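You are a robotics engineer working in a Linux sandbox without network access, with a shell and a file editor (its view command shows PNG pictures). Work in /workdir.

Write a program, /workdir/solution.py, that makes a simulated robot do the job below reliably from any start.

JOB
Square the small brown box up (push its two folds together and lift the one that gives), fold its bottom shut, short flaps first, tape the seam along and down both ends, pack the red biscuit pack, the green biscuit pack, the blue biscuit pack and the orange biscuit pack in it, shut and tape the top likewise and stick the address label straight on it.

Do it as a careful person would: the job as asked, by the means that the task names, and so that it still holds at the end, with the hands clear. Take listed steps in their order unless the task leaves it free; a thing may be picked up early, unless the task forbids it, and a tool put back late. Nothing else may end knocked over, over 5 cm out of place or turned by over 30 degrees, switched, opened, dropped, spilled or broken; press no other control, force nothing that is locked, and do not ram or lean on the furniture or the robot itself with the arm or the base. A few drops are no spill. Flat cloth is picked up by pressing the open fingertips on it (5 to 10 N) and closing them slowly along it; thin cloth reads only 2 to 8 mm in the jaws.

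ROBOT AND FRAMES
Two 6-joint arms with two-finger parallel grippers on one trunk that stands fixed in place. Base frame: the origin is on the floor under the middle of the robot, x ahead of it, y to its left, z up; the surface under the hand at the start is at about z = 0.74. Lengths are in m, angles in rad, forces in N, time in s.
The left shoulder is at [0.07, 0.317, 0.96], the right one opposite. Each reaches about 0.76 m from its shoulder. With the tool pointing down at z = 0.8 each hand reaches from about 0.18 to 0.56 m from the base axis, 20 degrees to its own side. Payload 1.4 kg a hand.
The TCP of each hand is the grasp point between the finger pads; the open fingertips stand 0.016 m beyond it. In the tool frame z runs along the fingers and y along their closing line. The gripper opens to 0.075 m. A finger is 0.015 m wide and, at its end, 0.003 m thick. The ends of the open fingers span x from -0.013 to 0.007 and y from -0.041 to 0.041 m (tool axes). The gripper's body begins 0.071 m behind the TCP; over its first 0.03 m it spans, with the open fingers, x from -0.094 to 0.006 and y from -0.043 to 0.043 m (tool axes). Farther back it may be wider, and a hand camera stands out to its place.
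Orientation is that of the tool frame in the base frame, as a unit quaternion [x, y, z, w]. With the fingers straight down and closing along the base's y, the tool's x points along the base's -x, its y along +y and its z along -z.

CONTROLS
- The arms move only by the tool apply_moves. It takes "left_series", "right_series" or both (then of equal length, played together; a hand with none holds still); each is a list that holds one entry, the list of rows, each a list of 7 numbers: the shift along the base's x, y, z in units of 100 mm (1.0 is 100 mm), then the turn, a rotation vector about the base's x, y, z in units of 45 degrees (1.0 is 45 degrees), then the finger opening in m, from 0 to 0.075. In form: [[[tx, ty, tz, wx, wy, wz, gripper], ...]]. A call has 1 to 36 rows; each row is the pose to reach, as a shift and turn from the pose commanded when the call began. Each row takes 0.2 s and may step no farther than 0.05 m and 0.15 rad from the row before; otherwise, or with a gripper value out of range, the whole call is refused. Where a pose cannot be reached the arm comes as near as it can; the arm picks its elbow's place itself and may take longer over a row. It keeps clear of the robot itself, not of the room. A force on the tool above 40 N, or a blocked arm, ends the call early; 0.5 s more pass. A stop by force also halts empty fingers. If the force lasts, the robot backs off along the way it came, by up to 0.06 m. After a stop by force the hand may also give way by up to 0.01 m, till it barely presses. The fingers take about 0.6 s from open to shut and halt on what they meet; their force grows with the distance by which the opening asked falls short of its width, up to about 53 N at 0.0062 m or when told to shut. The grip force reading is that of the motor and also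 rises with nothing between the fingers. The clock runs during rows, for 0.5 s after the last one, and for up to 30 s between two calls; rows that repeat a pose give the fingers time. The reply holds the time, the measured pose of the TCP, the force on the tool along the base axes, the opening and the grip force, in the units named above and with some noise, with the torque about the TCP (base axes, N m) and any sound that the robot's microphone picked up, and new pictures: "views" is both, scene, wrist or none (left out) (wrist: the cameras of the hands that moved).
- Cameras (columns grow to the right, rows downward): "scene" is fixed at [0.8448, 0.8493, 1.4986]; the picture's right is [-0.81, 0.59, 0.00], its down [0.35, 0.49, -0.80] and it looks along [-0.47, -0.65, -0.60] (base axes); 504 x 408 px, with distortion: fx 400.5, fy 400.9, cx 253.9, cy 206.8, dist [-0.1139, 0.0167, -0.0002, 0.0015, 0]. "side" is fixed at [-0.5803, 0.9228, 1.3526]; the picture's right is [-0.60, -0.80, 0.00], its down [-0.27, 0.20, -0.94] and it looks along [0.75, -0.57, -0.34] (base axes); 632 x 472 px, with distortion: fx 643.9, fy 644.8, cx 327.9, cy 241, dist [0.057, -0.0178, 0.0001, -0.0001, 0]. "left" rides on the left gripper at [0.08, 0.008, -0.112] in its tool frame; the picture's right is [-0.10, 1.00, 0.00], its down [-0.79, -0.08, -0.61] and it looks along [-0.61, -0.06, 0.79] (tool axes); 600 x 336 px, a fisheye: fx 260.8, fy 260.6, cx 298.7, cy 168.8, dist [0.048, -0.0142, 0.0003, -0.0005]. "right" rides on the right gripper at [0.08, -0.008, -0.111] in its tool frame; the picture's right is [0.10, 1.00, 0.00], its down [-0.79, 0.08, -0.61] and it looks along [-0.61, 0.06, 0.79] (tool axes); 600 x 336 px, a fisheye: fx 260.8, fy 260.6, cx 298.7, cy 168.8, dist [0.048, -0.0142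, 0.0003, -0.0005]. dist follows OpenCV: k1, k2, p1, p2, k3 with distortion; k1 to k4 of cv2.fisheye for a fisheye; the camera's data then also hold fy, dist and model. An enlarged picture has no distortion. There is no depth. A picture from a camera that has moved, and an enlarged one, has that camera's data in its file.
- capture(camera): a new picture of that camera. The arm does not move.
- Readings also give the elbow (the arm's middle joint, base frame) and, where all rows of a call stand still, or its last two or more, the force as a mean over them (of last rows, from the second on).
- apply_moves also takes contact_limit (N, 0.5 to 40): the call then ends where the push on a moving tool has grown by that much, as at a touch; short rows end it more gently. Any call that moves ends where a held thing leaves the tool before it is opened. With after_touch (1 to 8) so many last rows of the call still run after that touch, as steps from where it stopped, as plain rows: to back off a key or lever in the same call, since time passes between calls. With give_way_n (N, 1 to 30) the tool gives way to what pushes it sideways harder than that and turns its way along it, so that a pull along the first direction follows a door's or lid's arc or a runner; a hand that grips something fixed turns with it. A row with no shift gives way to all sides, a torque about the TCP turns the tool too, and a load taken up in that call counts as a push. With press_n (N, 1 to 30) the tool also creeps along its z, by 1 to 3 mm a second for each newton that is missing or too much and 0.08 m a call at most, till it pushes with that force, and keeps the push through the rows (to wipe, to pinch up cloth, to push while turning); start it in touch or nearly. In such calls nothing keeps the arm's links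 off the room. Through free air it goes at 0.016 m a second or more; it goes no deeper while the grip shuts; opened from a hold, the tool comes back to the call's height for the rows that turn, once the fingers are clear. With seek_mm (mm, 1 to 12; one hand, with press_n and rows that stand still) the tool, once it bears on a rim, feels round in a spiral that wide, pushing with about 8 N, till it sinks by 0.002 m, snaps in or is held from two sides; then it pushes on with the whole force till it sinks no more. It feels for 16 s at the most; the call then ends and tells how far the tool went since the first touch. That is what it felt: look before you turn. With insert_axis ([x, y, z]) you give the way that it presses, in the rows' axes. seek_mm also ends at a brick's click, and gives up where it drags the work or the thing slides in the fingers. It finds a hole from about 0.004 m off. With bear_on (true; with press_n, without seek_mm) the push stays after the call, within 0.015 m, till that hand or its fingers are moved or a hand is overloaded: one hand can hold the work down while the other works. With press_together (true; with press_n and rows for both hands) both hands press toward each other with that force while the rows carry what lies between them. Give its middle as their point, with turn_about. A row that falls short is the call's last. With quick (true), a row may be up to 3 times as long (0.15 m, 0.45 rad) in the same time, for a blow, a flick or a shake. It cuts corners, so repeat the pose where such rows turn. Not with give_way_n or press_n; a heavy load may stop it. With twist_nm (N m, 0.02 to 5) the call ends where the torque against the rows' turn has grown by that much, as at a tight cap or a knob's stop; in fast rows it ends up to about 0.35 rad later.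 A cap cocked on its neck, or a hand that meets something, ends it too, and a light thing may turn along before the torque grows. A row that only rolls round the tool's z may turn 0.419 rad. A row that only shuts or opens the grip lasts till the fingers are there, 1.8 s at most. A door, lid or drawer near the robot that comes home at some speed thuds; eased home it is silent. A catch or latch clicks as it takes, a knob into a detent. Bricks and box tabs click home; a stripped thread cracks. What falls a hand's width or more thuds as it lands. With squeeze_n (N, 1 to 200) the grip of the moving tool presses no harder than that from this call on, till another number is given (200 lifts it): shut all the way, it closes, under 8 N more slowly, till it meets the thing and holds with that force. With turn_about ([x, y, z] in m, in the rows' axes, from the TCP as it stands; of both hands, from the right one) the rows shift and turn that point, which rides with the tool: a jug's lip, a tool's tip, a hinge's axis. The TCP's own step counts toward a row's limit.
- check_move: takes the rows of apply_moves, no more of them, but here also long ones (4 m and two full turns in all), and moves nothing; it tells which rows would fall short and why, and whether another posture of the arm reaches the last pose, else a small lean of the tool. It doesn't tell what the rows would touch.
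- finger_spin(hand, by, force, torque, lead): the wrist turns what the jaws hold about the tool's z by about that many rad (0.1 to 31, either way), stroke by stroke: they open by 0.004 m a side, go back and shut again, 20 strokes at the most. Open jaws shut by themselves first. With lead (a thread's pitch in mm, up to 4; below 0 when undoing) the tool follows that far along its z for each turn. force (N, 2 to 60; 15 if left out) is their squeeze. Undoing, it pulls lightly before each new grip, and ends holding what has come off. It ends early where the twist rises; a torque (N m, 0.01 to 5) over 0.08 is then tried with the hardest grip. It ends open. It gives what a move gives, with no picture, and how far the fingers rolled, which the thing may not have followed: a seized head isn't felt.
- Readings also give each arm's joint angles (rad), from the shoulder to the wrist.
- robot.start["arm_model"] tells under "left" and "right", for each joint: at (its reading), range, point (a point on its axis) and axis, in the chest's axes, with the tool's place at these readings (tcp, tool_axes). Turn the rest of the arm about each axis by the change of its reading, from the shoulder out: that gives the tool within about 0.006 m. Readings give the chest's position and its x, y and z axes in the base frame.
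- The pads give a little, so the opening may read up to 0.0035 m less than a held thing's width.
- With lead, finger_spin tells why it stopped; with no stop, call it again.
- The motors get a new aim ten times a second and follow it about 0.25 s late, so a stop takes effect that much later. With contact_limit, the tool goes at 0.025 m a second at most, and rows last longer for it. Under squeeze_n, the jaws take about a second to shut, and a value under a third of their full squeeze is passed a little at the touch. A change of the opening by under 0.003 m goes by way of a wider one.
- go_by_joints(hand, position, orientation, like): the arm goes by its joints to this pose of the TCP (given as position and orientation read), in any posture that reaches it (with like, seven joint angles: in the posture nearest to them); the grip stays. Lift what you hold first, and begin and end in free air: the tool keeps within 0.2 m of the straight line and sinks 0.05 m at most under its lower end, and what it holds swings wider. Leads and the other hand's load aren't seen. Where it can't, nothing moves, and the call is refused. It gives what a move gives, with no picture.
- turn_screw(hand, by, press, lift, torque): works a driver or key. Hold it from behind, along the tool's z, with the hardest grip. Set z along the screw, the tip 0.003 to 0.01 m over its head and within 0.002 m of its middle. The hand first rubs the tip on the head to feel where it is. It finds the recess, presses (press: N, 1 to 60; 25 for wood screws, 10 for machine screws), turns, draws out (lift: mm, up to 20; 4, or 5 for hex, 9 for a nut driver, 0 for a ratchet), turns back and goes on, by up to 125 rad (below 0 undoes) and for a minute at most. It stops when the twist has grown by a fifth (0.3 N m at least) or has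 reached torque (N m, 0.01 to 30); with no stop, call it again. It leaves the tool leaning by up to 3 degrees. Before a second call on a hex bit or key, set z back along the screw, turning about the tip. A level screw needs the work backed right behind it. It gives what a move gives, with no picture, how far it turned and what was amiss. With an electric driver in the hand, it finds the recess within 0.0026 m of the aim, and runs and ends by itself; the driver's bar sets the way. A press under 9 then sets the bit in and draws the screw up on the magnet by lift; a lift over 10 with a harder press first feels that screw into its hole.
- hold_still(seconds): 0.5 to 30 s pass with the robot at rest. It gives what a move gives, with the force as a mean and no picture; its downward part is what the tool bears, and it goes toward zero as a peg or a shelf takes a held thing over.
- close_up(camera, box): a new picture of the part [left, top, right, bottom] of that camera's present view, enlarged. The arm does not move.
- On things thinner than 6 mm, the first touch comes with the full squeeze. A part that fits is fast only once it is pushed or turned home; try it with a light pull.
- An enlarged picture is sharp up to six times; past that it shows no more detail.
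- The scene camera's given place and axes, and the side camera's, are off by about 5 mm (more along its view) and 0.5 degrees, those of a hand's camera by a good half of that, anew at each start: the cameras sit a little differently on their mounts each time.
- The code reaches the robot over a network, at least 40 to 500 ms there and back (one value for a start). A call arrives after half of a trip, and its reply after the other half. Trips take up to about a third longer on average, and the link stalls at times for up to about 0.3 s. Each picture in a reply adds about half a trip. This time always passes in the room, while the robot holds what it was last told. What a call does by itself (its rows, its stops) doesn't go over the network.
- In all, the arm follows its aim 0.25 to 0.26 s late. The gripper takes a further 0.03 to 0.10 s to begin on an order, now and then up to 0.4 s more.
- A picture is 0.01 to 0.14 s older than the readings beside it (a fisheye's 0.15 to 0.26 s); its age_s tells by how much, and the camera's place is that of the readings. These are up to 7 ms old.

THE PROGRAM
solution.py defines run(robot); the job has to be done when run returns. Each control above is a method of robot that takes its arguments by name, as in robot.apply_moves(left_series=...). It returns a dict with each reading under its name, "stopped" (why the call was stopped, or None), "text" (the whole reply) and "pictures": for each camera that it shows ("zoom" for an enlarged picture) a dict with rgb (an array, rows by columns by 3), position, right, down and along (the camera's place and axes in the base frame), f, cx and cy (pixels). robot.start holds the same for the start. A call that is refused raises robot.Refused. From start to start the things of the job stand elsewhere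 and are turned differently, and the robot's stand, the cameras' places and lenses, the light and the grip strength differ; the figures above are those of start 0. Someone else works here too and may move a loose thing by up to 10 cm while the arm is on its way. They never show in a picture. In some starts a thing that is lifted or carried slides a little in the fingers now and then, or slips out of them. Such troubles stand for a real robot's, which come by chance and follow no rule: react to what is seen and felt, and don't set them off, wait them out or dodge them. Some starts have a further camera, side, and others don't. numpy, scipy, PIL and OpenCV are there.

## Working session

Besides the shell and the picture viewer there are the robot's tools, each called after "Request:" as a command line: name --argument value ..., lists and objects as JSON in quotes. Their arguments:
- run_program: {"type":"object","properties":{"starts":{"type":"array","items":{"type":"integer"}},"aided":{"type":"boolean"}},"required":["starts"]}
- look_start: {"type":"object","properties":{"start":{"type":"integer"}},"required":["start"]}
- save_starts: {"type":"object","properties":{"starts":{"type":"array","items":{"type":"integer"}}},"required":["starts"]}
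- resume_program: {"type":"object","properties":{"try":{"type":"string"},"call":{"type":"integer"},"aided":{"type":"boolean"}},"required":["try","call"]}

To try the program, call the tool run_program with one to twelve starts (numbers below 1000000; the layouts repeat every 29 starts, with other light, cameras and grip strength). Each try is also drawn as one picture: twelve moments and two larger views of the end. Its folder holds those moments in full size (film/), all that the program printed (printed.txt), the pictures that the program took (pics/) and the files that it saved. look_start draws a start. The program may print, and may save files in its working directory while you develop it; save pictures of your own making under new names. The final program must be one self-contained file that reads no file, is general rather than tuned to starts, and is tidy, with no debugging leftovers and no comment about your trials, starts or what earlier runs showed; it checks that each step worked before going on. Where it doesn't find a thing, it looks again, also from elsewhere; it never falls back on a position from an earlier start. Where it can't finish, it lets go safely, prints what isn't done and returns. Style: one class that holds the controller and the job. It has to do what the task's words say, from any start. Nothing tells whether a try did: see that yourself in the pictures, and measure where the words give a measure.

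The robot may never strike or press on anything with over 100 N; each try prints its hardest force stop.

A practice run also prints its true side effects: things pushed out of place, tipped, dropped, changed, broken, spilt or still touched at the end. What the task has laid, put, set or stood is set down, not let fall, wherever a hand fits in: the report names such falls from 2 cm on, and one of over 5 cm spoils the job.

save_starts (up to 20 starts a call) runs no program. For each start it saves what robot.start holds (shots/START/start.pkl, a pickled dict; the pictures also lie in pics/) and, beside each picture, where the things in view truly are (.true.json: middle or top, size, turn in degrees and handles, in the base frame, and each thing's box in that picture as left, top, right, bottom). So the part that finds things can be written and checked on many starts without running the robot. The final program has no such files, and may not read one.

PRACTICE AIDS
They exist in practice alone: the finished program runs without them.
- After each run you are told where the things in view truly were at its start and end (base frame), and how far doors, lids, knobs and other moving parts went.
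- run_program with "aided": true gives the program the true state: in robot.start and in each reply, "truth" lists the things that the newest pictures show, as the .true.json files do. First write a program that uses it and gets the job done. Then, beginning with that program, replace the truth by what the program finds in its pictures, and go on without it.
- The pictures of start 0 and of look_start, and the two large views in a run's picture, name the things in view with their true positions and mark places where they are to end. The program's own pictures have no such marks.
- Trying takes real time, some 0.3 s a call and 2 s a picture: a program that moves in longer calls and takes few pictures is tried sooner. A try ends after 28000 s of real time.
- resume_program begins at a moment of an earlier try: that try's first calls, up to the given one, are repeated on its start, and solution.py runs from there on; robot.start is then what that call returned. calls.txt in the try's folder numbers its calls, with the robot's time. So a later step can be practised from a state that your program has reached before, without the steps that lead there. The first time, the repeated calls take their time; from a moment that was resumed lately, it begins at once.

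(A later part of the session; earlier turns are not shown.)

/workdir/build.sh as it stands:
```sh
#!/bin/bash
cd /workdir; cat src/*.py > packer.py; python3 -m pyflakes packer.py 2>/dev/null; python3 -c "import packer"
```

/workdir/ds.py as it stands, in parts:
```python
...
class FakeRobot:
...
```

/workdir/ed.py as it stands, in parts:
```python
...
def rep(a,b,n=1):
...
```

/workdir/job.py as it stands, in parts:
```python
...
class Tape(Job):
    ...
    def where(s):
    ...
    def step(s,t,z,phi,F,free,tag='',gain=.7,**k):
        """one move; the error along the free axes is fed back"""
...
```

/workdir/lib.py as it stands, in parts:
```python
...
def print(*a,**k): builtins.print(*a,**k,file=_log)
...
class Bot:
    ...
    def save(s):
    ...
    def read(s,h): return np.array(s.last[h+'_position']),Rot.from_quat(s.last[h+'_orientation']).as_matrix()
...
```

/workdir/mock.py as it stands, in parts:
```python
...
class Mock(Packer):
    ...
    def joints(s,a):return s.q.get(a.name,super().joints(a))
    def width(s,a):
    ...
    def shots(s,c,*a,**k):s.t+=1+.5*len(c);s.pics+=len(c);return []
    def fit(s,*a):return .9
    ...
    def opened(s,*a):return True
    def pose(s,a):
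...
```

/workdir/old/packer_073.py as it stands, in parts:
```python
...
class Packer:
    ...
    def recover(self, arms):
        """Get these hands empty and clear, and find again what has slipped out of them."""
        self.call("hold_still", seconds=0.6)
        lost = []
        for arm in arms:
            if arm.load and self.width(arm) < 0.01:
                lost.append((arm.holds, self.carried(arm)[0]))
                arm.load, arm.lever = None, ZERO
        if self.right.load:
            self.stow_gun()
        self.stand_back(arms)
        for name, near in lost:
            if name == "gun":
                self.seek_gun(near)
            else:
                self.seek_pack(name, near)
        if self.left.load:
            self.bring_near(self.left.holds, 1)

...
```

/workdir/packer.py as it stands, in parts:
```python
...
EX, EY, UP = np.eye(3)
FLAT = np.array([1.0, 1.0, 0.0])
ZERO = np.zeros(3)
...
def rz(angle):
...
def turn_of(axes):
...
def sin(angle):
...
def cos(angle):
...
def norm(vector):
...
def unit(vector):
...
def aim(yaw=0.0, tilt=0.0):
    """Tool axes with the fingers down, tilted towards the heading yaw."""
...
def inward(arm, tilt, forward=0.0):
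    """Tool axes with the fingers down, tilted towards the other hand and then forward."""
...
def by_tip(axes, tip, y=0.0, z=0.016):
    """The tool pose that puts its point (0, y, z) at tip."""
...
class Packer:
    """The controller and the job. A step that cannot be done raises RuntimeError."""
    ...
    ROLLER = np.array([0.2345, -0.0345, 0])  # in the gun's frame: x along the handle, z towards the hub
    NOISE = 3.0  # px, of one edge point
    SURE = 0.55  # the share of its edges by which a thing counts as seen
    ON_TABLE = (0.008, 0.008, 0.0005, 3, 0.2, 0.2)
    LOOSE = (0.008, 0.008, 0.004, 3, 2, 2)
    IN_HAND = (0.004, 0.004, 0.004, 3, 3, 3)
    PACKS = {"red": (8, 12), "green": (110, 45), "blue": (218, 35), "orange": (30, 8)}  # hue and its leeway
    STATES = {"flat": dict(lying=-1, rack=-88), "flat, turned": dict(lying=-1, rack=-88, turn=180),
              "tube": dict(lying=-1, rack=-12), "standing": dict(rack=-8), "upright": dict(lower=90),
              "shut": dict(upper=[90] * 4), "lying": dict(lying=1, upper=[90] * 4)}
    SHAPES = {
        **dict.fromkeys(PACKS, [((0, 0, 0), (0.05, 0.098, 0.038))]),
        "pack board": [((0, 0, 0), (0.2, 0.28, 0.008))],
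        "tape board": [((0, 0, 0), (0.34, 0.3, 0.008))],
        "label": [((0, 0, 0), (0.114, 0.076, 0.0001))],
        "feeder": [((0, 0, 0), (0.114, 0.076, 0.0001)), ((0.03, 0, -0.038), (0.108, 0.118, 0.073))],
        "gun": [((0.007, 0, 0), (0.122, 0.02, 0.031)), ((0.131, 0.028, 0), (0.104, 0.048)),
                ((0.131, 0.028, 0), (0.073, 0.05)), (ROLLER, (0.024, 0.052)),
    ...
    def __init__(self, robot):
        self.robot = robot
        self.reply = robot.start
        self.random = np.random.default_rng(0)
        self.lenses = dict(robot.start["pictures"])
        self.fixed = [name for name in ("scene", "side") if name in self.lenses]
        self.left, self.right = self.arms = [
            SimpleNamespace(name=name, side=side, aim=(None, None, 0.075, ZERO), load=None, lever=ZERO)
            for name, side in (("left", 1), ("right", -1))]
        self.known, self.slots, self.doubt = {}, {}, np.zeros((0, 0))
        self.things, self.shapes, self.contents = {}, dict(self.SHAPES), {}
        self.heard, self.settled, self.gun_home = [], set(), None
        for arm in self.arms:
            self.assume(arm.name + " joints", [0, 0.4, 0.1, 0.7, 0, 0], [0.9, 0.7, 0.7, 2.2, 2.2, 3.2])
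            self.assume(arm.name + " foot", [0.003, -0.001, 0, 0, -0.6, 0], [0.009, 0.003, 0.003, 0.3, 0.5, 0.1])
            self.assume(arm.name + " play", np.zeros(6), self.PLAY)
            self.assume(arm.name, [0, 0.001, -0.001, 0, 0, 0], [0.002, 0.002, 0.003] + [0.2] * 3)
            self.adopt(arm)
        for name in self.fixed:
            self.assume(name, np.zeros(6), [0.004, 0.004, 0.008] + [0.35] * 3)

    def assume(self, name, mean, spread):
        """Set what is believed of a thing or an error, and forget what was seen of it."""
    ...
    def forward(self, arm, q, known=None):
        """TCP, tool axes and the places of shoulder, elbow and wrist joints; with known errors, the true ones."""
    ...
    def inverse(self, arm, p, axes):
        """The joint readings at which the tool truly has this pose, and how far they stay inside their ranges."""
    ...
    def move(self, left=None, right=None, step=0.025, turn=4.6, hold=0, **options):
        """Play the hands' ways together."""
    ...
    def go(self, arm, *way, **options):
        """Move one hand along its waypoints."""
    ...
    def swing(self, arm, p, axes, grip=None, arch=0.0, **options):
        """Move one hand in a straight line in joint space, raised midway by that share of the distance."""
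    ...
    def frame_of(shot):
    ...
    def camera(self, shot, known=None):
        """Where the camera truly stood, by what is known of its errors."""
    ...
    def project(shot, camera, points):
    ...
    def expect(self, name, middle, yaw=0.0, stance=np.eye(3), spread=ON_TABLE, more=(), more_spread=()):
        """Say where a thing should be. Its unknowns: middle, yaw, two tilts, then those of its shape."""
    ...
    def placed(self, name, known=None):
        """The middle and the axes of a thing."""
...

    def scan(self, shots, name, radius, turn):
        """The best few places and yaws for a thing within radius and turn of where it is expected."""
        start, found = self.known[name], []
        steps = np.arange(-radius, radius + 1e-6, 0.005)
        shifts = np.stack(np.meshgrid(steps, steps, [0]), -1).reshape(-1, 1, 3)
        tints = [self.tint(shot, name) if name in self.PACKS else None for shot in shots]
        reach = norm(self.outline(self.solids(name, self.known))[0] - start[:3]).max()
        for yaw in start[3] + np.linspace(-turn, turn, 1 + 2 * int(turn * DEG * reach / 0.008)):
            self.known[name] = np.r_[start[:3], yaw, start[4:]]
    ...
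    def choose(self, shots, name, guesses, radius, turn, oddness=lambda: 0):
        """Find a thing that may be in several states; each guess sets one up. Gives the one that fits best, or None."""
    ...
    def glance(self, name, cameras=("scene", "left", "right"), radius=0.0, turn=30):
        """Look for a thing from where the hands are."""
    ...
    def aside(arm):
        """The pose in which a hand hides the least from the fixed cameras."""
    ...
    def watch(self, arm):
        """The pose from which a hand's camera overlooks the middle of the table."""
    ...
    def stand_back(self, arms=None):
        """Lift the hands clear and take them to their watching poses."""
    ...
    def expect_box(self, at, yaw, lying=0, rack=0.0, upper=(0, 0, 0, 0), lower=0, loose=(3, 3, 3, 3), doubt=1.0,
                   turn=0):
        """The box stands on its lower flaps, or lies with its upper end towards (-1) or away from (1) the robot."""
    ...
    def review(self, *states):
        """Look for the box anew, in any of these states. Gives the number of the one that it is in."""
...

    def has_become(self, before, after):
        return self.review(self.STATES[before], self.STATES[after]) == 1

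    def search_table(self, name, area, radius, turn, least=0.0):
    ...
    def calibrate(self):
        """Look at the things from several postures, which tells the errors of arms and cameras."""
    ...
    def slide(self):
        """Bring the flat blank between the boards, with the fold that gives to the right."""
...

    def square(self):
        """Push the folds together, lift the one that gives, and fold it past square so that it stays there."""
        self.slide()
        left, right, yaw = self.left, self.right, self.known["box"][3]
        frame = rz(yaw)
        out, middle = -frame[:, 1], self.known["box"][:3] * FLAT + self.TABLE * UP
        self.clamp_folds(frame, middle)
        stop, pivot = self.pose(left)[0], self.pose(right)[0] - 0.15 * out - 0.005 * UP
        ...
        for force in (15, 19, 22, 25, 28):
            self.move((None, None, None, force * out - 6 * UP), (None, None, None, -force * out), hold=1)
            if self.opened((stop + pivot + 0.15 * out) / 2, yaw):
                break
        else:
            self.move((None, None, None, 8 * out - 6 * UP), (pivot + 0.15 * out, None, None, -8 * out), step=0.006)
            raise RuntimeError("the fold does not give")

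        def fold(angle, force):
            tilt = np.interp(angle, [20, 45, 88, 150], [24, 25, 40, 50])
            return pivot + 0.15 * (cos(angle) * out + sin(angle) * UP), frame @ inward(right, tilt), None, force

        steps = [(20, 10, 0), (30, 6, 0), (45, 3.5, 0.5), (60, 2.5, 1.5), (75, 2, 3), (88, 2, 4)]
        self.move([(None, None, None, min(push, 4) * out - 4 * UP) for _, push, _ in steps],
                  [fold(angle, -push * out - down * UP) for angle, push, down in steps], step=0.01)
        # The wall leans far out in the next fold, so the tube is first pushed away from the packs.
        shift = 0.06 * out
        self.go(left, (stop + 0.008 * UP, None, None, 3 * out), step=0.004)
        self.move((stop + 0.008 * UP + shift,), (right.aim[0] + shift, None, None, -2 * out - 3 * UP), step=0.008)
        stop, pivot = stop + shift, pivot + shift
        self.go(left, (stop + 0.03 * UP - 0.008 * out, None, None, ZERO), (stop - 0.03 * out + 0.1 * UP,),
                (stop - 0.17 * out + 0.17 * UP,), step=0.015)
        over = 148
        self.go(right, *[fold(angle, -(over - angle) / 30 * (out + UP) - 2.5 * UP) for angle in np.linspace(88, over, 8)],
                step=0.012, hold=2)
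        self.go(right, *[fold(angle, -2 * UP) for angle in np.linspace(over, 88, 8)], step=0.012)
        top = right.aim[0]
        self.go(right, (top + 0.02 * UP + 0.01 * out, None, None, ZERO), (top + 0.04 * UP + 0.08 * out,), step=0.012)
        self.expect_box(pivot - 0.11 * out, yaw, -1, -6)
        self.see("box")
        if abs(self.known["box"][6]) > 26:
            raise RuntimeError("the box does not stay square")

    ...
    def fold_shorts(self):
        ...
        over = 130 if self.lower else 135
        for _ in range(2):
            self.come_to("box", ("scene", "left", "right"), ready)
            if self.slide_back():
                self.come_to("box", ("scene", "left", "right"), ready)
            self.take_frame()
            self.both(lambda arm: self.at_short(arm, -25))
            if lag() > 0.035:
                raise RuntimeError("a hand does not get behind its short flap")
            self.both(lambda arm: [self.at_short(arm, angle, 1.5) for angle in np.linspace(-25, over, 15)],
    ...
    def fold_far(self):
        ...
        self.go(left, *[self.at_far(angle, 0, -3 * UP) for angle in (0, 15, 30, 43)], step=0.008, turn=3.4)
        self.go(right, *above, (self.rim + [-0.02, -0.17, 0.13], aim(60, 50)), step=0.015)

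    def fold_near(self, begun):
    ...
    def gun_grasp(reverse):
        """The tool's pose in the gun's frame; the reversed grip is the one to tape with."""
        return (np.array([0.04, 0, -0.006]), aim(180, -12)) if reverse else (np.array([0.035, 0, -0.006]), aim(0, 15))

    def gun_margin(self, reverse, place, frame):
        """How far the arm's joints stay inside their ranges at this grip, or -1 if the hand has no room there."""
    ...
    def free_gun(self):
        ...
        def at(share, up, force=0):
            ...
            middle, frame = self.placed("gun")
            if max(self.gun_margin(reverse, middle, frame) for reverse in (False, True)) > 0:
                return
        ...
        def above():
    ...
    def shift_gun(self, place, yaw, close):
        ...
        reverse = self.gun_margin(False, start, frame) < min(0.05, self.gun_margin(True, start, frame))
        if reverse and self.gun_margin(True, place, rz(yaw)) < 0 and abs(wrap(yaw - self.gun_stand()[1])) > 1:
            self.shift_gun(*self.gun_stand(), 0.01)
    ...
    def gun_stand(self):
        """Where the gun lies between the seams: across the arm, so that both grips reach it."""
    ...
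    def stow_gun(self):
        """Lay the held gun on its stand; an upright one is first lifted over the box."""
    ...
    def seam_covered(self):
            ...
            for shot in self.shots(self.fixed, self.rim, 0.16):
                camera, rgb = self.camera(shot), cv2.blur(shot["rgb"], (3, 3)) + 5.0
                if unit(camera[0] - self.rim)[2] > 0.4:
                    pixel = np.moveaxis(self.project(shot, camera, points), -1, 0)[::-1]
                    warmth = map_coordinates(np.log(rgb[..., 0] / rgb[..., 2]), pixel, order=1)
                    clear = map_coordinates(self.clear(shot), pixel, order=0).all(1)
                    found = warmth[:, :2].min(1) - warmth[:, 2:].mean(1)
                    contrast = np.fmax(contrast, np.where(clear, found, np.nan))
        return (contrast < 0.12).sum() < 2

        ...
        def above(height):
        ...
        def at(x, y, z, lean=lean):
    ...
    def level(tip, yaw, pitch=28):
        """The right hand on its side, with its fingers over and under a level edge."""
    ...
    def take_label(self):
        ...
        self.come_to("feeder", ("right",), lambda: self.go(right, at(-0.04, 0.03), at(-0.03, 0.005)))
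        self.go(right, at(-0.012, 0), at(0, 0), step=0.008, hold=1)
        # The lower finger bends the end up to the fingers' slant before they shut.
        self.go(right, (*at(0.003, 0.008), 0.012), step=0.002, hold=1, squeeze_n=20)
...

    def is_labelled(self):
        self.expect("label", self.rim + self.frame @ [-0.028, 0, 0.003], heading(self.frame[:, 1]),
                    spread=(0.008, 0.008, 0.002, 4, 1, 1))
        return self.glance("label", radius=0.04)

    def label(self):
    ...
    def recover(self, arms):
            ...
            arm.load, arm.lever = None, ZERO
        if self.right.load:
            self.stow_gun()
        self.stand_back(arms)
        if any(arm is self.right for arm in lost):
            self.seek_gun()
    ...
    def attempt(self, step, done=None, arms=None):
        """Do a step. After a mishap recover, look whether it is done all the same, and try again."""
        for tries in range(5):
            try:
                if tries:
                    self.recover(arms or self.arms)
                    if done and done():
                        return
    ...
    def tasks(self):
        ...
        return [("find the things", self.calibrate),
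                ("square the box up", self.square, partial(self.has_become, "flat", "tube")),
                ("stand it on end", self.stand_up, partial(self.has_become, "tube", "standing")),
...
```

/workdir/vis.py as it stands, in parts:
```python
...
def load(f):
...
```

View /workdir/pics/a.png

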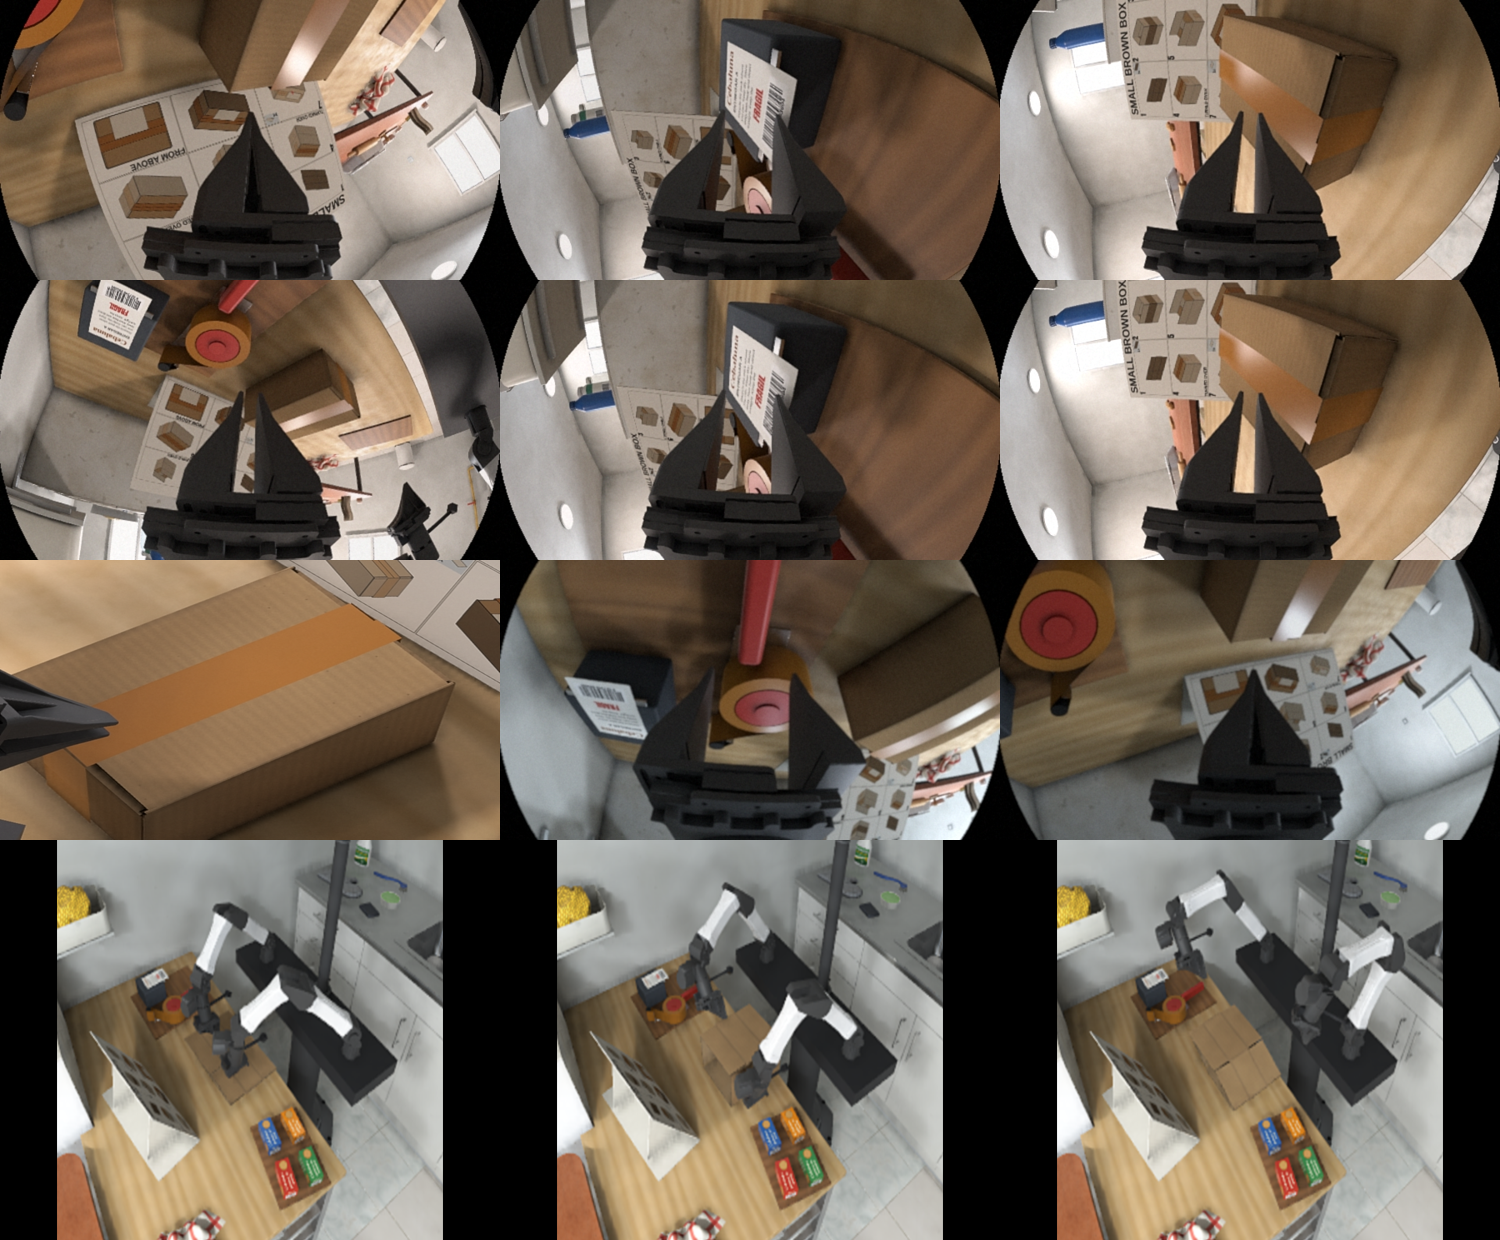

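```bash
cd /workdir; cp -r src src_078; cat > /tmp/e.py <<'E'
from ed import *
# flaps
rep('''        self.go(right, *above, (self.rim + [-0.02, -0.17, 0.13], aim(60, 50)), step=0.015)
''','''        with suppress(RuntimeError):  # a flap that slides off the shut fingers stops the move like a lost load
            self.go(right, *above, step=0.015)
        self.go(right, above[-1], (self.rim + [-0.02, -0.17, 0.13], aim(60, 50)), step=0.015)
''')
rep('''        if self.right.load:
            self.stow_gun()
        self.stand_back(arms)
''','''        for arm in arms:
            if not arm.load and arm.aim[2] < 0.001 and self.width(arm) > 0.0012:  # card between the fingers
                self.go(arm, (None, None, 0.03, ZERO), hold=3)
                self.go(arm, (arm.aim[0] - 0.02 * arm.aim[1][:, 2],), step=0.01)
        if self.right.load:
            self.stow_gun()
        self.stand_back(arms)
''')
# half-open blank
rep('''              "tube": dict(lying=-1, rack=-12), "standing": dict(rack=-8), "upright": dict(lower=90),
''','''              "ajar": dict(lying=-1, rack=-66), "tube": dict(lying=-1, rack=-12),
              "standing": dict(rack=-8), "upright": dict(lower=90),
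''')
rep('''partial(self.has_become, "flat", "tube")''','''partial(self.has_become, "flat", "ajar", "tube")''')
rep('''    def has_become(self, before, after):
        return self.review(self.STATES[before], self.STATES[after]) == 1
''','''    def has_become(self, *states):
        """Whether the box is in the last of these states."""
        return self.review(*[self.STATES[state] for state in states]) == len(states) - 1
''')
rep('''    def square(self):
        """Push the folds together, lift the one that gives, and fold it past square so that it stays there."""
        self.slide()
        left, right, yaw = self.left, self.right, self.known["box"][3]
''','''    def part_layers(self):
        """Push the flat blank's folds together till one gives. Gives the left hand's place and the right wall's hinge."""
        left, right, yaw = self.left, self.right, self.known["box"][3]
''')
rep('''            if self.opened((stop + pivot + 0.15 * out) / 2, yaw):
                break
        else:
            self.move((None, None, None, 8 * out - 6 * UP), (pivot + 0.15 * out, None, None, -8 * out), step=0.006)
            raise RuntimeError("the fold does not give")

''','''            if self.opened((stop + pivot + 0.15 * out) / 2, yaw):
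                return stop, pivot
        self.move((None, None, None, 8 * out - 6 * UP), (pivot + 0.15 * out, None, None, -8 * out), step=0.006)
        raise RuntimeError("the fold does not give")

    def catch_fold(self, angle):
        """Take up a blank that stands ajar by that angle. Gives the left hand's place and the right wall's hinge."""
        left, right, frame = self.left, self.right, rz(self.known["box"][3])
        out = -frame[:, 1]
        hinge = self.known["box"][:3] * FLAT + (0.111 - 0.075 * cos(angle)) * out + self.TABLE * UP
        stop, axes = by_tip(frame @ inward(left, 25), hinge - 0.236 * out)
        fold = hinge + 0.15 * (cos(angle) * out + sin(angle) * UP)
        self.move((stop + 0.09 * UP, axes, 0), (fold + 0.012 * out + 0.06 * UP, frame @ inward(right, 24), 0.04))
        self.go(left, (stop + 0.015 * UP,), (stop - 0.008 * UP,), step=0.008)
        self.go(right, (fold + 0.012 * out,), (fold - 0.012 * out, None, 0.015), step=0.006, hold=1)
        left.aim = (self.pose(left)[0], *left.aim[1:3], 3 * out - 5 * UP)
        return left.aim[0], hinge - 0.012 * out + 0.006 * UP

    def square(self):
        """Push the folds together, lift the one that gives, and fold it past square so that it stays there."""
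        begun = 90 + self.known["box"][6]
        if begun < 10:
            self.slide()
        left, right, yaw = self.left, self.right, self.known["box"][3]
        frame = rz(yaw)
        out = -frame[:, 1]
        stop, pivot = self.part_layers() if begun < 10 else self.catch_fold(begun)

''')
rep('''(75, 2, 3), (88, 2, 4)]
''','''(75, 2, 3), (88, 2, 4)]
        steps = [step for step in steps if step[0] > begun]
''')
rep('''        shift = 0.06 * out
''','''        shift = np.clip(pivot[1] - self.corridor[0] - 0.1, 0.005, 0.06) * out
''')
# gun
rep('''        """The tool's pose in the gun's frame; the reversed grip is the one to tape with."""
        return (np.array([0.04, 0, -0.006]), aim(180, -12)) if reverse else (np.array([0.035, 0, -0.006]), aim(0, 15))
''','''        """The tool's pose in the gun's frame: 0 forward, 1 reversed (to tape with), 2 reversed and reaching far."""
        along, yaw, tilt = ((0.035, 0, 15), (0.04, 180, -12), (0.035, 180, 18))[int(reverse)]
        return np.array([along, 0, -0.006]), aim(yaw, tilt)
''')
rep('''for reverse in (False, True)) > 0:''','''for reverse in range(3)) > 0:''')
rep('''        if reverse and self.gun_margin(True, place, rz(yaw)) < 0 and''','''        if self.gun_margin(reverse, start, frame) <= 0:
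            reverse = 2
        if reverse and self.gun_margin(reverse, place, rz(yaw)) < 0 and''')
# label
rep('''        return self.glance("label", radius=0.04)
''','''        if not self.glance("label", radius=0.04):
            return False
        middle, frame = self.placed("label")
        spots = middle + np.array(list(product(np.linspace(-0.045, 0.045, 5), (-0.025, 0, 0.025), [0]))) @ frame.T
        card = self.rim + np.array([(0.052, y, self.CARD) for y in np.linspace(-0.09, 0.09, 15)]) @ self.frame.T
        for shot in self.shots((*self.fixed, "left"), self.rim, 0.16):
            warmth, clear = self.warmth(shot, np.array([spots, card]))
            if (clear.sum(1) > 4).all() and np.median(warmth[1, clear[1]]) - np.median(warmth[0, clear[0]]) > 0.2:
                return True
        return False
''')
rep('''                camera, rgb = self.camera(shot), cv2.blur(shot["rgb"], (3, 3)) + 5.0
                if unit(camera[0] - self.rim)[2] > 0.4:
                    pixel = np.moveaxis(self.project(shot, camera, points), -1, 0)[::-1]
                    warmth = map_coordinates(np.log(rgb[..., 0] / rgb[..., 2]), pixel, order=1)
                    clear = map_coordinates(self.clear(shot), pixel, order=0).all(1)
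                    found = warmth[:, :2].min(1) - warmth[:, 2:].mean(1)
                    contrast = np.fmax(contrast, np.where(clear, found, np.nan))
''','''                if unit(self.camera(shot)[0] - self.rim)[2] > 0.4:
                    warmth, clear = self.warmth(shot, points)
                    found = warmth[:, :2].min(1) - warmth[:, 2:].mean(1)
                    contrast = np.fmax(contrast, np.where(clear.all(1), found, np.nan))
''')
rep('''    def scan(self, shots''','''    def warmth(self, shot, points):
        """How much redder than blue the picture is at these points, and which of them no arm hides."""
        rgb = cv2.blur(shot["rgb"], (3, 3)) + 5.0
        pixel = np.moveaxis(self.project(shot, self.camera(shot), points), -1, 0)[::-1]
        return (map_coordinates(np.log(rgb[..., 0] / rgb[..., 2]), pixel, order=1),
                map_coordinates(self.clear(shot), pixel, order=0) > 0)

    def scan(self, shots''')
E
PYTHONPATH=.:$PYTHONPATH python3 /tmp/e.py; ./build.sh; cat > /tmp/t.py <<'E'
import sys,glob,json;sys.path.insert(0,'/workdir')
sys.argv=['x'];exec(open('/workdir/mock.py').read())
m=Mock(5);m.stage=0;m.name='c';m.calibrate();m.expect_box(m.spot,62)
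for yaw in (144,120,170):
  print(yaw,[round(float(m.gun_margin(r,np.array([.582,-.169,.769]),rz(yaw))),2) for r in range(3)])
pl,y=m.gun_stand();print('stand',[round(float(m.gun_margin(r,pl,rz(y))),2) for r in range(3)])
from PIL import Image
R='/workdir/runs/078_start'
def pics(n,k):return sorted(glob.glob(R+n+'/pics/*%s.png'%k),key=lambda f:int(f.split('/')[-1].split('_')[0]))
L=[pics('110','right')[-2]]+[pics(n,'right')[-2] for n in('114','116','119','123','132')]
W=Image.new('RGB',(1500,500+600))
for i,x in enumerate(L):W.paste(Image.open(x).convert('RGB').crop((220,0,420,200)).resize((250,250)),(i*250,0))
for i,n in enumerate(('110','114','116','119','123','132')):
  W.paste(Image.open(pics(n,'left')[-1]).convert('RGB').resize((500,280)),(i%3*500,250+i//3*280))
  W.paste(Image.open(pics(n,'zoom')[-1]).convert('RGB').resize((250,200)),(i*250,820))
W.save('/workdir/pics/a.png')
E
timeout 60 python3 /tmp/t.py
```

```text
144 [-0.17, -0.09, -1.0]
120 [0.13, -0.09, -1.0]
170 [-0.64, -0.09, 0.86]
stand [0.46, 0.72, 0.5]
```

View /workdir/pics/a.png

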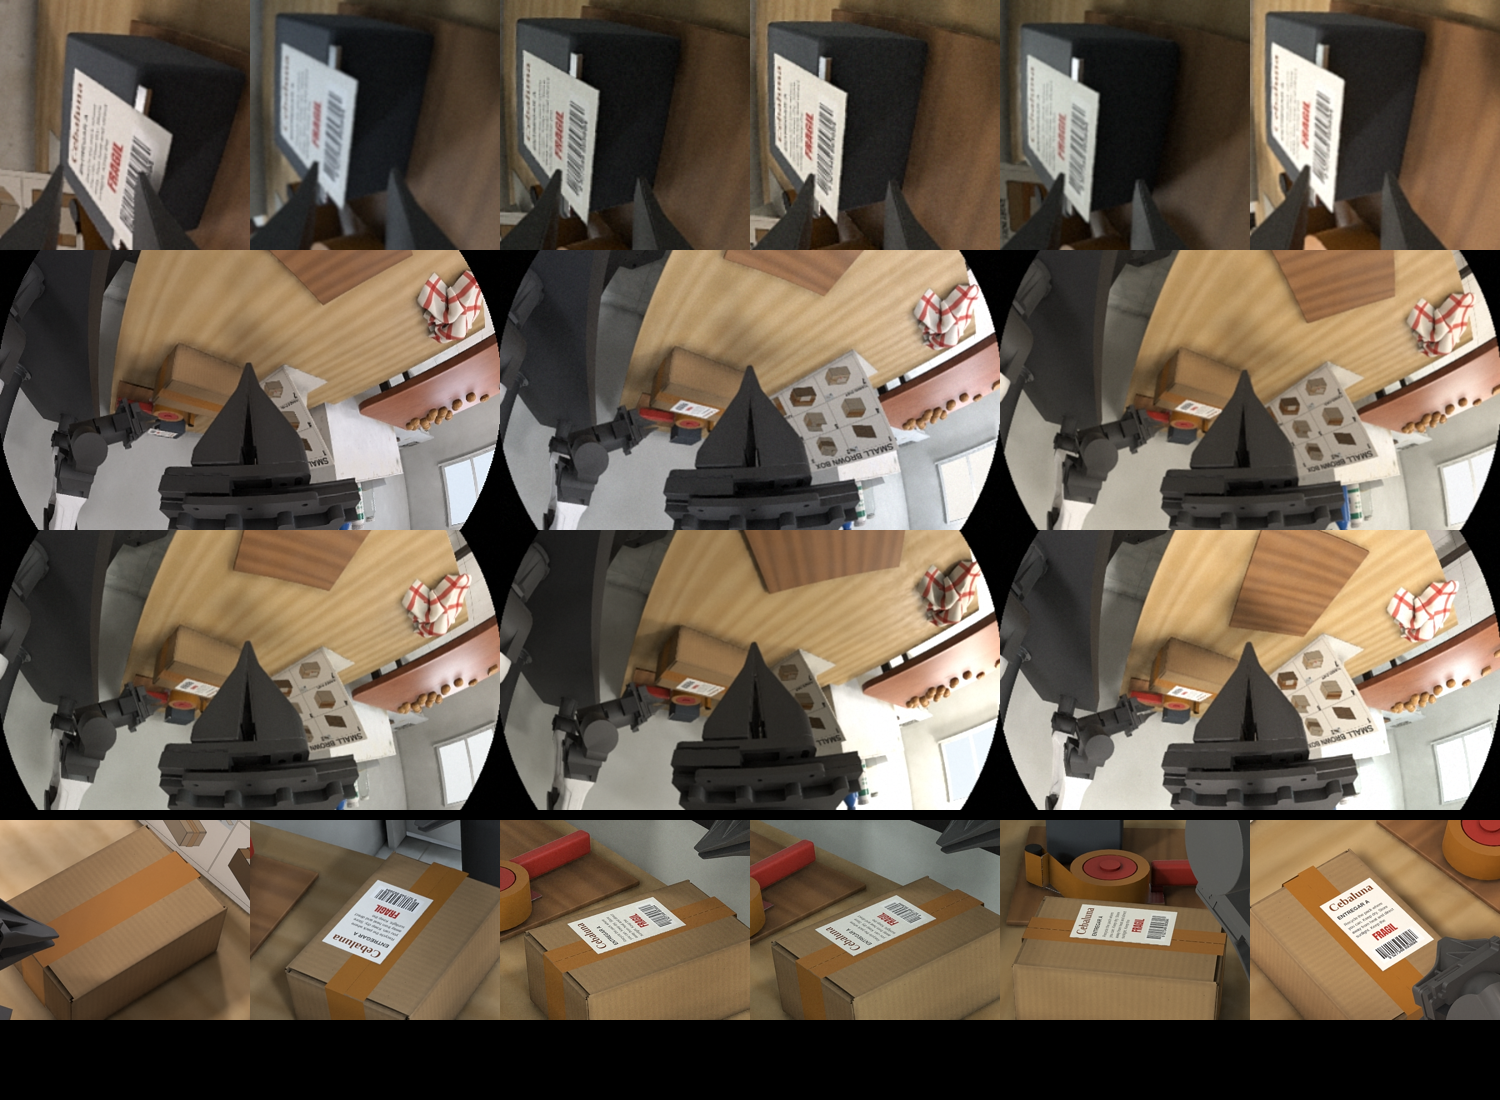

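```bash
cd /workdir; timeout 40 python3 -u mock.py 23 2>&1 | grep -E "^1[4-7]|Trace|Error"; sed -n '/def level/,/def take_label/p' packer.py; python3 - <<'E'
import json,glob,numpy as np
np.set_printoptions(precision=3,suppress=True)
R='/workdir/runs/078_start'
def pics(n,k):return sorted(glob.glob(R+n+'/pics/*%s.json'%k),key=lambda f:int(f.split('/')[-1].split('_')[0]))
for n,lab,i in (('110',(.432,-.384),-2),('110',(.432,-.384),-5),('114',(.525,-.385),-2),('116',(.495,-.437),-2),('119',(.5,-.435),-2),('123',(.496,-.378),-2),('129',(.468,-.481),-2)):
  j=json.load(open(pics(n,'right')[i]));print(n,np.array(j['position'])-[*lab,.823],np.array(j['right']),np.array(j['down']),np.array(j['along']))
E
sed -n '/def fit/,/def tint/p' packer.py
```

```text
Traceback (most recent call last):
KeyError: 'address label'
    def level(tip, yaw, pitch=28):
        """The right hand on its side, with its fingers over and under a level edge."""
        z, x = rz(yaw) @ ry(pitch) @ EX, -rz(yaw) @ EY
        return tip - 0.016 * z - 0.002 * x, np.column_stack([x, np.cross(z, x), z])

    def take_label(self):
110 [-0.154 -0.085  0.08 ] [-0.419 -0.115 -0.901] [-0.576  0.801  0.165] [ 0.702  0.588 -0.402]
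110 [-0.155 -0.078  0.084] [-0.461 -0.096 -0.882] [-0.551  0.81   0.2  ] [ 0.696  0.578 -0.426]
114 [-0.171 -0.075  0.067] [-0.517 -0.147 -0.843] [-0.582  0.783  0.22 ] [ 0.628  0.604 -0.49 ]
116 [-0.183 -0.078  0.089] [-0.442 -0.198 -0.875] [-0.6    0.79   0.124] [ 0.667  0.58  -0.468]
119 [-0.198 -0.078  0.073] [-0.445 -0.054 -0.894] [-0.515  0.832  0.207] [ 0.732  0.553 -0.398]
123 [-0.19  -0.08   0.084] [-0.401 -0.157 -0.903] [-0.625  0.768  0.144] [ 0.67   0.621 -0.406]
129 [-0.168 -0.077  0.071] [-0.506 -0.17  -0.846] [-0.596  0.777  0.2  ] [ 0.623  0.606 -0.494]
    def fit(self, shots, names, least=0.0):
        """Update what is known by the things' edges in the pictures. Gives the share of edges found."""
        keys = list(names) + [key for key in self.known if key.startswith(tuple(shot["name"] for shot in shots))]
        slots = np.concatenate([self.slots[key] for key in keys])
        root = np.linalg.cholesky(self.doubt[np.ix_(slots, slots)] + 1e-12 * np.eye(len(slots)))
        spread = np.linalg.solve(root, self.doubt[slots]).T
        before, z = self.known, np.zeros(len(slots))
        for reaches in ((), (4, 4, 3), (3, 2.5, 2.5)):
            views = [view for view in (self.linear(shot, names, keys) for shot in shots) if len(view.pixel) > 2]
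            if sum(len(view.pixel) for view in views) < 10:
                self.known = before
                return 0.0
            step = np.zeros(len(z)) if reaches else self.search(views, root)
            slopes = np.concatenate([np.einsum("ni,nik->nk", view.normal, view.slope) for view in views]) @ root
            for reach in reaches:
                miss, strength = np.concatenate([self.misses(view, view.slope @ root @ step, reach) for view in views], 1)
                weight = np.clip(2 * strength - 0.3, 0, 1) / (1 + (2.5 * miss / reach) ** 2) / self.NOISE ** 2
                sure = np.eye(len(z)) + slopes.T @ (weight[:, None] * slopes)
                step += np.linalg.solve(sure, slopes.T @ (weight * miss) - z - step)
            z += step
            self.known = {key: value + spread[self.slots[key]] @ z for key, value in before.items()}
        clear = np.concatenate([map_coordinates(view.shot["work"]["clear"], view.pixel.T[::-1], order=0)
                                for view in views])
        share = ((strength > 0.25) & (np.abs(miss) < 1.6)).sum() / (clear.sum() + 8)
        if share < least:
            self.known = before
        else:
            self.doubt = self.doubt - spread @ (np.eye(len(z)) - np.linalg.inv(sure)) @ spread.T
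        return share

    # ------------------------------------------------------------------ finding things

    def tint(self, shot, name):
```

```bash
cd /workdir; cat > /tmp/t.py <<'E'
import sys,glob,json;sys.path.insert(0,'/workdir')
sys.argv=['x'];exec(open('/workdir/mock.py').read())
np.set_printoptions(precision=3,suppress=True,linewidth=200)
m=Mock(5);m.stage=0;m.name='c';m.calibrate();m.expect_box(m.spot,62,upper=[90]*4)
for t in (-6,-3,0,5,18):
  m.gun_grasp=lambda r:(np.array([.035,0,-.006]),aim(180,t))
  print(t,[round(float(m.gun_margin(2,np.array([.582,-.169,.769]),rz(yaw))),2) for yaw in (120,144,170)])
from PIL import Image
R='/workdir/runs/078_start'
def pics(n,k):return sorted(glob.glob(R+n+'/pics/*%s.json'%k),key=lambda f:int(f.split('/')[-1].split('_')[0]))
for n,lab,i in (('110',(.432,-.384,-1),-2),('110',(.432,-.384,-1),-5),('114',(.525,-.385,0),-2),('116',(.495,-.437,1),-2),('119',(.5,-.435,0),-2),('123',(.496,-.378,2),-2),('129',(.468,-.481,2),-2),('132',(.495,-.486,2),-2)):
  f=pics(n,'right')[i];j=json.load(open(f));j['rgb']=np.array(Image.open(f[:-4]+'png').convert('RGB'))
  s=Packer(FakeRobot(5));r=s.right;p,A=s.forward(r,s.joints(r))[:2];pl,fr=s.frame_of(s.lenses['right']);mount=A.T@(pl-p),A.T@fr
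  pl,fr=s.frame_of(j);A=fr@mount[1].T;p=pl-A@mount[0];q=s.inverse(r,p,A)[0]
  shot=dict(j,name='right',joints=dict(right=q,left=s.inverse(s.left,*s.aside(s.left))[0]),widths=dict(right=.034,left=0),mount=mount)
  s.assume('right joints',s.known['right joints'],[.01]*6);s.assume('right foot',s.known['right foot'],[1e-4]*6)
  # belief: the hand is where it wanted to be
  p0,A0=s.level(np.array([-.077,0,.004]),0);F=A@A0.T;mid=p-F@p0
  base=dict(s.known),s.doubt.copy();out=[]
  for sp in ((.008,.008,.002,3,.5,.5),(.014,.008,.012,4,4,4),(.014,.008,.012,4,4,4),(.014,.008,.012,4,4,4)):
    s.known,s.doubt=dict(base[0]),base[1].copy();s.expect('feeder',mid,0,F,sp);sh=s.fit([shot],['feeder']);mm,ff=s.placed('feeder')
    out.append('%.2f %s %s'%(sh,(ff.T@(p+.016*A[:,2]-mm)*1000).round(),turn_of(F.T@ff).round()))
  print(n,' | '.join(out),flush=True)
E
timeout 100 python3 /tmp/t.py
```

```text
-6 [-0.09, -0.09, -0.09]
-3 [-1.0, -0.09, -0.09]
0 [-1.0, -0.09, -0.09]
5 [-1.0, -1.0, 0.27]
18 [-1.0, -1.0, 0.86]
Traceback (most recent call last):
  File "/tmp/t.py", line 21, in <module>
    s.known,s.doubt=dict(base[0]),base[1].copy();s.expect('feeder',mid,0,F,sp);sh=s.fit([shot],['feeder']);mm,ff=s.placed('feeder')
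                                                 ~~~~~~~~^^^^^^^^^^^^^^^^^^^^^
  File "/workdir/packer.py", line 398, in expect
    self.assume(name, [*middle, yaw, 0, 0, *more], [*spread, *more_spread])
    ~~~~~~~~~~~^^^^^^^^^^^^^^^^^^^^^^^^^^^^^^^^^^^^^^^^^^^^^^^^^^^^^^^^^^^^
  File "/workdir/packer.py", line 149, in assume
    self.doubt[slots], self.doubt[:, slots] = 0, 0
    ~~~~~~~~~~^^^^^^^
IndexError: index 60 is out of bounds for axis 0 with size 60
```

```bash
cd /workdir; sed -i "s/  base=dict(s.known)/  s.expect('feeder',mid);base=dict(s.known)/; s/^for t in (-6,-3,0,5,18):/for a,t in ((.02,6),(.01,8),(0,10),(-.01,12),(0,15)):/; s/np.array(\[.035,0,-.006\])/np.array([a,0,-.006])/; s/  print(t,\[/  print(a,t,[/" /tmp/t.py; timeout 100 python3 /tmp/t.py
```

```text
0.02 6 [-0.09, -1.0, -0.09]
0.01 8 [-0.09, -1.0, -0.09]
0 10 [-0.09, -0.09, -0.09]
-0.01 12 [-0.09, -0.09, -0.09]
0 15 [0.14, -1.0, 0.39]
110 0.42 [-67.   5.   5.] [ 0. -0.  7.] | 0.53 [-72.   2.  10.] [3. 1. 4.] | 0.55 [-72.   2.  10.] [3. 1. 4.] | 0.55 [-72.   2.  10.] [3. 1. 4.]
110 0.49 [-71.   6.   5.] [ 0. -0.  6.] | 0.57 [-69.   6.   8.] [ 1. -2.  6.] | 0.57 [-69.   6.   8.] [ 1. -2.  6.] | 0.80 [-42.  -5.  23.] [0. 1. 1.]
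114 0.84 [-74.   2.   7.] [ 0. -0.  0.] | 0.84 [-76.   2.  12.] [ 0. -1.  0.] | 0.85 [-76.   2.  12.] [ 0. -1.  0.] | 0.85 [-76.   2.  12.] [ 0. -1.  0.]
116 0.92 [-69.  -0.   4.] [-0. -0.  1.] | 0.91 [-69.  -1.   5.] [-0. -1.  1.] | 0.91 [-69.  -1.   5.] [-0. -1.  1.] | 0.91 [-69.  -1.   5.] [-0. -1.  1.]
119 0.90 [-72.  -2.   5.] [-0. -0.  1.] | 0.91 [-73.  -3.   6.] [-0. -0.  1.] | 0.91 [-73.  -3.   6.] [-0. -0.  1.] | 0.91 [-73.  -3.   6.] [-0. -0.  1.]
123 0.81 [-72.  -3.   5.] [-0. -0.  2.] | 0.79 [-74.  -3.   8.] [-0. -0.  2.] | 0.79 [-74.  -3.   8.] [-0. -0.  2.] | 0.79 [-74.  -3.   8.] [-0. -0.  2.]
129 0.92 [-68.   0.   5.] [-0. -0.  1.] | 0.91 [-68.   0.   6.] [-0. -1.  1.] | 0.91 [-68.   0.   6.] [-0. -1.  1.] | 0.91 [-68.   0.   6.] [-0. -1.  1.]
132 0.92 [-75.   2.   5.] [-0. -0.  0.] | 0.92 [-76.   2.   6.] [ 0. -1.  0.] | 0.92 [-76.   2.   6.] [ 0. -1.  0.] | 0.92 [-76.   2.   6.] [ 0. -1.  0.]
```

```bash
cd /workdir; cat > /tmp/e.py <<'E'
from ed import *
rep('''        for shot in self.shots((*self.fixed, "left"), self.rim, 0.16):
            warmth, clear = self.warmth(shot, np.array([spots, card]))
            if (clear.sum(1) > 4).all() and np.median(warmth[1, clear[1]]) - np.median(warmth[0, clear[0]]) > 0.2:
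                return True
        return False
''','''        views = [self.warmth(shot, np.array([spots, card])) for shot in self.shots((*self.fixed, "left"), self.rim, 0.16)]
        paler = [np.median(warmth[1, clear[1]]) - np.median(warmth[0, clear[0]])
                 for warmth, clear in views if (clear.sum(1) > 6).all()]
        return max(paler, default=1) > 0.17
''')
rep('''    def is_labelled(self):
''','''    def is_labelled(self):
        """The label's outline must lie on the box, with paper inside it that is paler than the card."""
''')
rep('''    def take_label(self):
''','''    def seek_feeder(self, shots):
        """Fit the feeder from close by, also farther, nearer, higher and lower than it was thought to be."""
        (middle, frame), yaw = self.placed("feeder"), self.known["feeder"][3]
        guesses = [partial(self.expect, "feeder", middle + frame @ [x, 0, z], yaw, spread=(0.01, 0.008, 0.008, 3, 1, 1))
                   for x, z in product((0, -0.028, 0.028), (0, -0.018, 0.018))]
        if self.choose(shots, "feeder", guesses, 0, 0) is None:
            raise RuntimeError("cannot make out the label's end")

    def take_label(self):
''')
rep('''        self.go(right, at(-0.012, 0), at(0, 0), step=0.008, hold=1)
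''','''        for _ in range(2):
            shots = self.shots(["right"])
            if self.fit(shots, ["feeder"], 0.7) > 0.7:
                break
            self.seek_feeder(shots)
            self.go(right, at(-0.04, 0.03), at(-0.03, 0.005))
        self.go(right, at(-0.012, 0), at(0, 0), step=0.008, hold=1)
''')
rep('''        self.heard, self.settled, self.gun_home = [], set(), None
''','''        self.heard, self.settled, self.gun_home, self.knocks = [], set(), None, 0
''')
rep('''        self.heard += re.findall(r"\\b(?:rip|snap)\\b", reply["text"])
''','''        self.heard += re.findall(r"\\b(?:rip|snap)\\b", reply["text"])
        self.knocks += "passed its limit" in str(reply.get("stopped"))
''')
rep('''        for tries in range(5):
            try:
''','''        for tries in range(5):
            if tries and self.knocks > 6:
                raise RuntimeError("giving up after too many stops by force")
            try:
''')
E
PYTHONPATH=.:$PYTHONPATH python3 /tmp/e.py; ./build.sh
python3 - <<'E'
t=open('/tmp/t.py').read()
a=t.index('m=Mock(5)');b=t.index('from PIL');t=t[:a]+t[b:]
a=t.index('  for sp in');t=t[:a]+'''  s.expect('feeder',mid,0,F);sh=s.fit([shot],['feeder'],.7)
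  if sh<.7 or n in('114','123'):
    s.known,s.doubt=dict(base[0]),base[1].copy();s.expect('feeder',mid,0,F)
    ex=s.expect;s.expect=lambda nm,mi,y,spread:ex(nm,mi,y,F,spread)
    s.seek_feeder([shot])
  mm,ff=s.placed('feeder');print(n,round(sh,2),round(s.fit([shot],['feeder']),2),(ff.T@(p+.016*A[:,2]-mm)*1000).round(),flush=True)
'''
open('/tmp/t2.py','w').write(t)
E
cat > /tmp/t3.py <<'E'
import sys;sys.path.insert(0,'/workdir')
sys.argv=['x'];exec(open('/workdir/mock.py').read())
m=Mock(11);m.stage=0;m.name='c';m.calibrate();m.warn={};m.stage=1;m.name='square'
for a in m.arms:m.swing(a,*m.watch(a))
m.expect_box((.423,-.02),4,-1,-68);print(m.known['box'],m.corridor)
m.square();print(m.known['box']);print(m.warn)
E
(timeout 60 python3 /tmp/t3.py; timeout 80 python3 -u mock.py 0 ) > /tmp/m4.txt 2>&1 &
timeout 100 python3 /tmp/t2.py; wait; cat /tmp/m4.txt
```

```text
110 0.42 0.88 [-39.  -9.  22.]
110 0.48 0.91 [-41.  -4.  21.]
114 0.78 0.85 [-78.   1.  11.]
116 0.92 0.93 [-69.  -0.   4.]
119 0.91 0.9 [-72.  -2.   4.]
123 0.8 0.8 [-73.  -3.   8.]
129 0.91 0.91 [-68.   1.   5.]
132 0.84 0.86 [-76.   3.   4.]
[  0.423  -0.02    0.772   4.      0.      0.    -68.      0.      0.      0.      0.      0.      0.      0.      0.   ] (np.float64(-0.29484070922222483), np.float64(0.2514912947796725))
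[ 0.422  0.     0.818  4.     0.     0.    -6.     0.     0.     0.     0.     0.     0.     0.     0.   ]
{}
9 above:1568 l lean x1 0:-9
10 above:1568 l lean x1 0:-5
11 above:1568 l lean x1 0:-5
```

Request:
save_starts --starts '[127]'

```text
shots/127: start.pkl, pics/000_scene.true.json, pics/000_right.true.json, pics/000_left.true.json, pics/000_side.true.json
```

```bash
cd /workdir; cat > /tmp/t4.py <<'E'
import sys,glob,json;sys.path.insert(0,'/workdir')
from ds import *
from PIL import Image
from functools import partial
from itertools import product
np.set_printoptions(precision=3,suppress=True,linewidth=200)
R='/workdir/runs/078_start'
def load(s,f):
  j=json.load(open(f));j['rgb']=np.array(Image.open(f[:-4]+'png').convert('RGB'))
  name=min(s.fixed,key=lambda n:norm(np.array(s.lenses[n]['position'])-j['position']))
  return dict(j,name=name,joints={a.name:s.inverse(a,*s.watch(a))[0] for a in s.arms},widths=dict(right=.015,left=0))
def pics(n,k):return sorted(glob.glob(R+n+'/pics/*%s.json'%k),key=lambda f:int(f.split('/')[-1].split('_')[0]))
s=Packer(FakeRobot(127))
for n,(bx,by,yaw),(lx,ly) in (('110',(.438,.032,85),(.436,.004)),('114',(.436,.041,85),(.437,.013)),('116',(.438,.018,84),(.44,-.008)),('119',(.44,.033,84),(.445,.007)),('123',(.444,.033,85),(.446,.008)),('125',(.43,.027,85),(.434,-.002)),('118',(.43,.029,84),(.428,-.002)),('129',(.442,.011,86),(.447,-.015)),('132',(.439,-.035,85),(.441,-.065))):
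  sh=load(s,pics(n,'zoom')[-1]);F=rz(yaw)
  spots=np.array([lx,ly,.84])+np.array(list(product(np.linspace(-.045,.045,5),(-.025,0,.025),[0])))@rz(yaw+90).T
  card=np.array([bx,by,.836])+np.array([(.052,y,.0035) for y in np.linspace(-.09,.09,15)])@F.T
  w,c=s.warmth(sh,np.array([spots,card]));print(n,np.median(w,1),round(float(np.median(w[1])-np.median(w[0])),2),c.sum(1))
shots=[load(s,R+'127/pics/%d_zoom.json'%k) for k in (177,178)]
g=[partial(s.expect_box,np.array([.42,-.02,.8]),2,**s.STATES[k]) for k in('flat','ajar','tube')]
s.expect_box((.42,-.02),2,-1,-6)
print(s.choose(shots,'box',g,.14,40),s.known['box'],s.fit(shots,['box']))
E
timeout 100 python3 /tmp/t4.py
```

```text
110 [0.793 0.559] -0.23 [15 15]
114 [-0.05   0.425] 0.47 [15 15]
116 [0.062 0.541] 0.48 [15 15]
119 [0.019 0.521] 0.5 [15 15]
123 [0.058 0.566] 0.51 [15 15]
125 [0.07  0.579] 0.51 [15 15]
118 [-0.015  0.484] 0.5 [15 15]
129 [0.042 0.551] 0.51 [15 15]
132 [0.081 0.602] 0.52 [15  8]
1 [  0.42   -0.021   0.774   2.896   0.001   0.061 -69.506  -1.178  -0.032   7.31   -0.697  -0.832  -0.138  -0.589  -0.194] 0.8234398782343988
```

```bash
cd /workdir; ./build.sh; cp packer.py solution.py; cp packer.py packer_079.py; python3 -c "import solution; print('ok')"; awk 'length>130' solution.py | wc -l
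```

```text
ok
0
```

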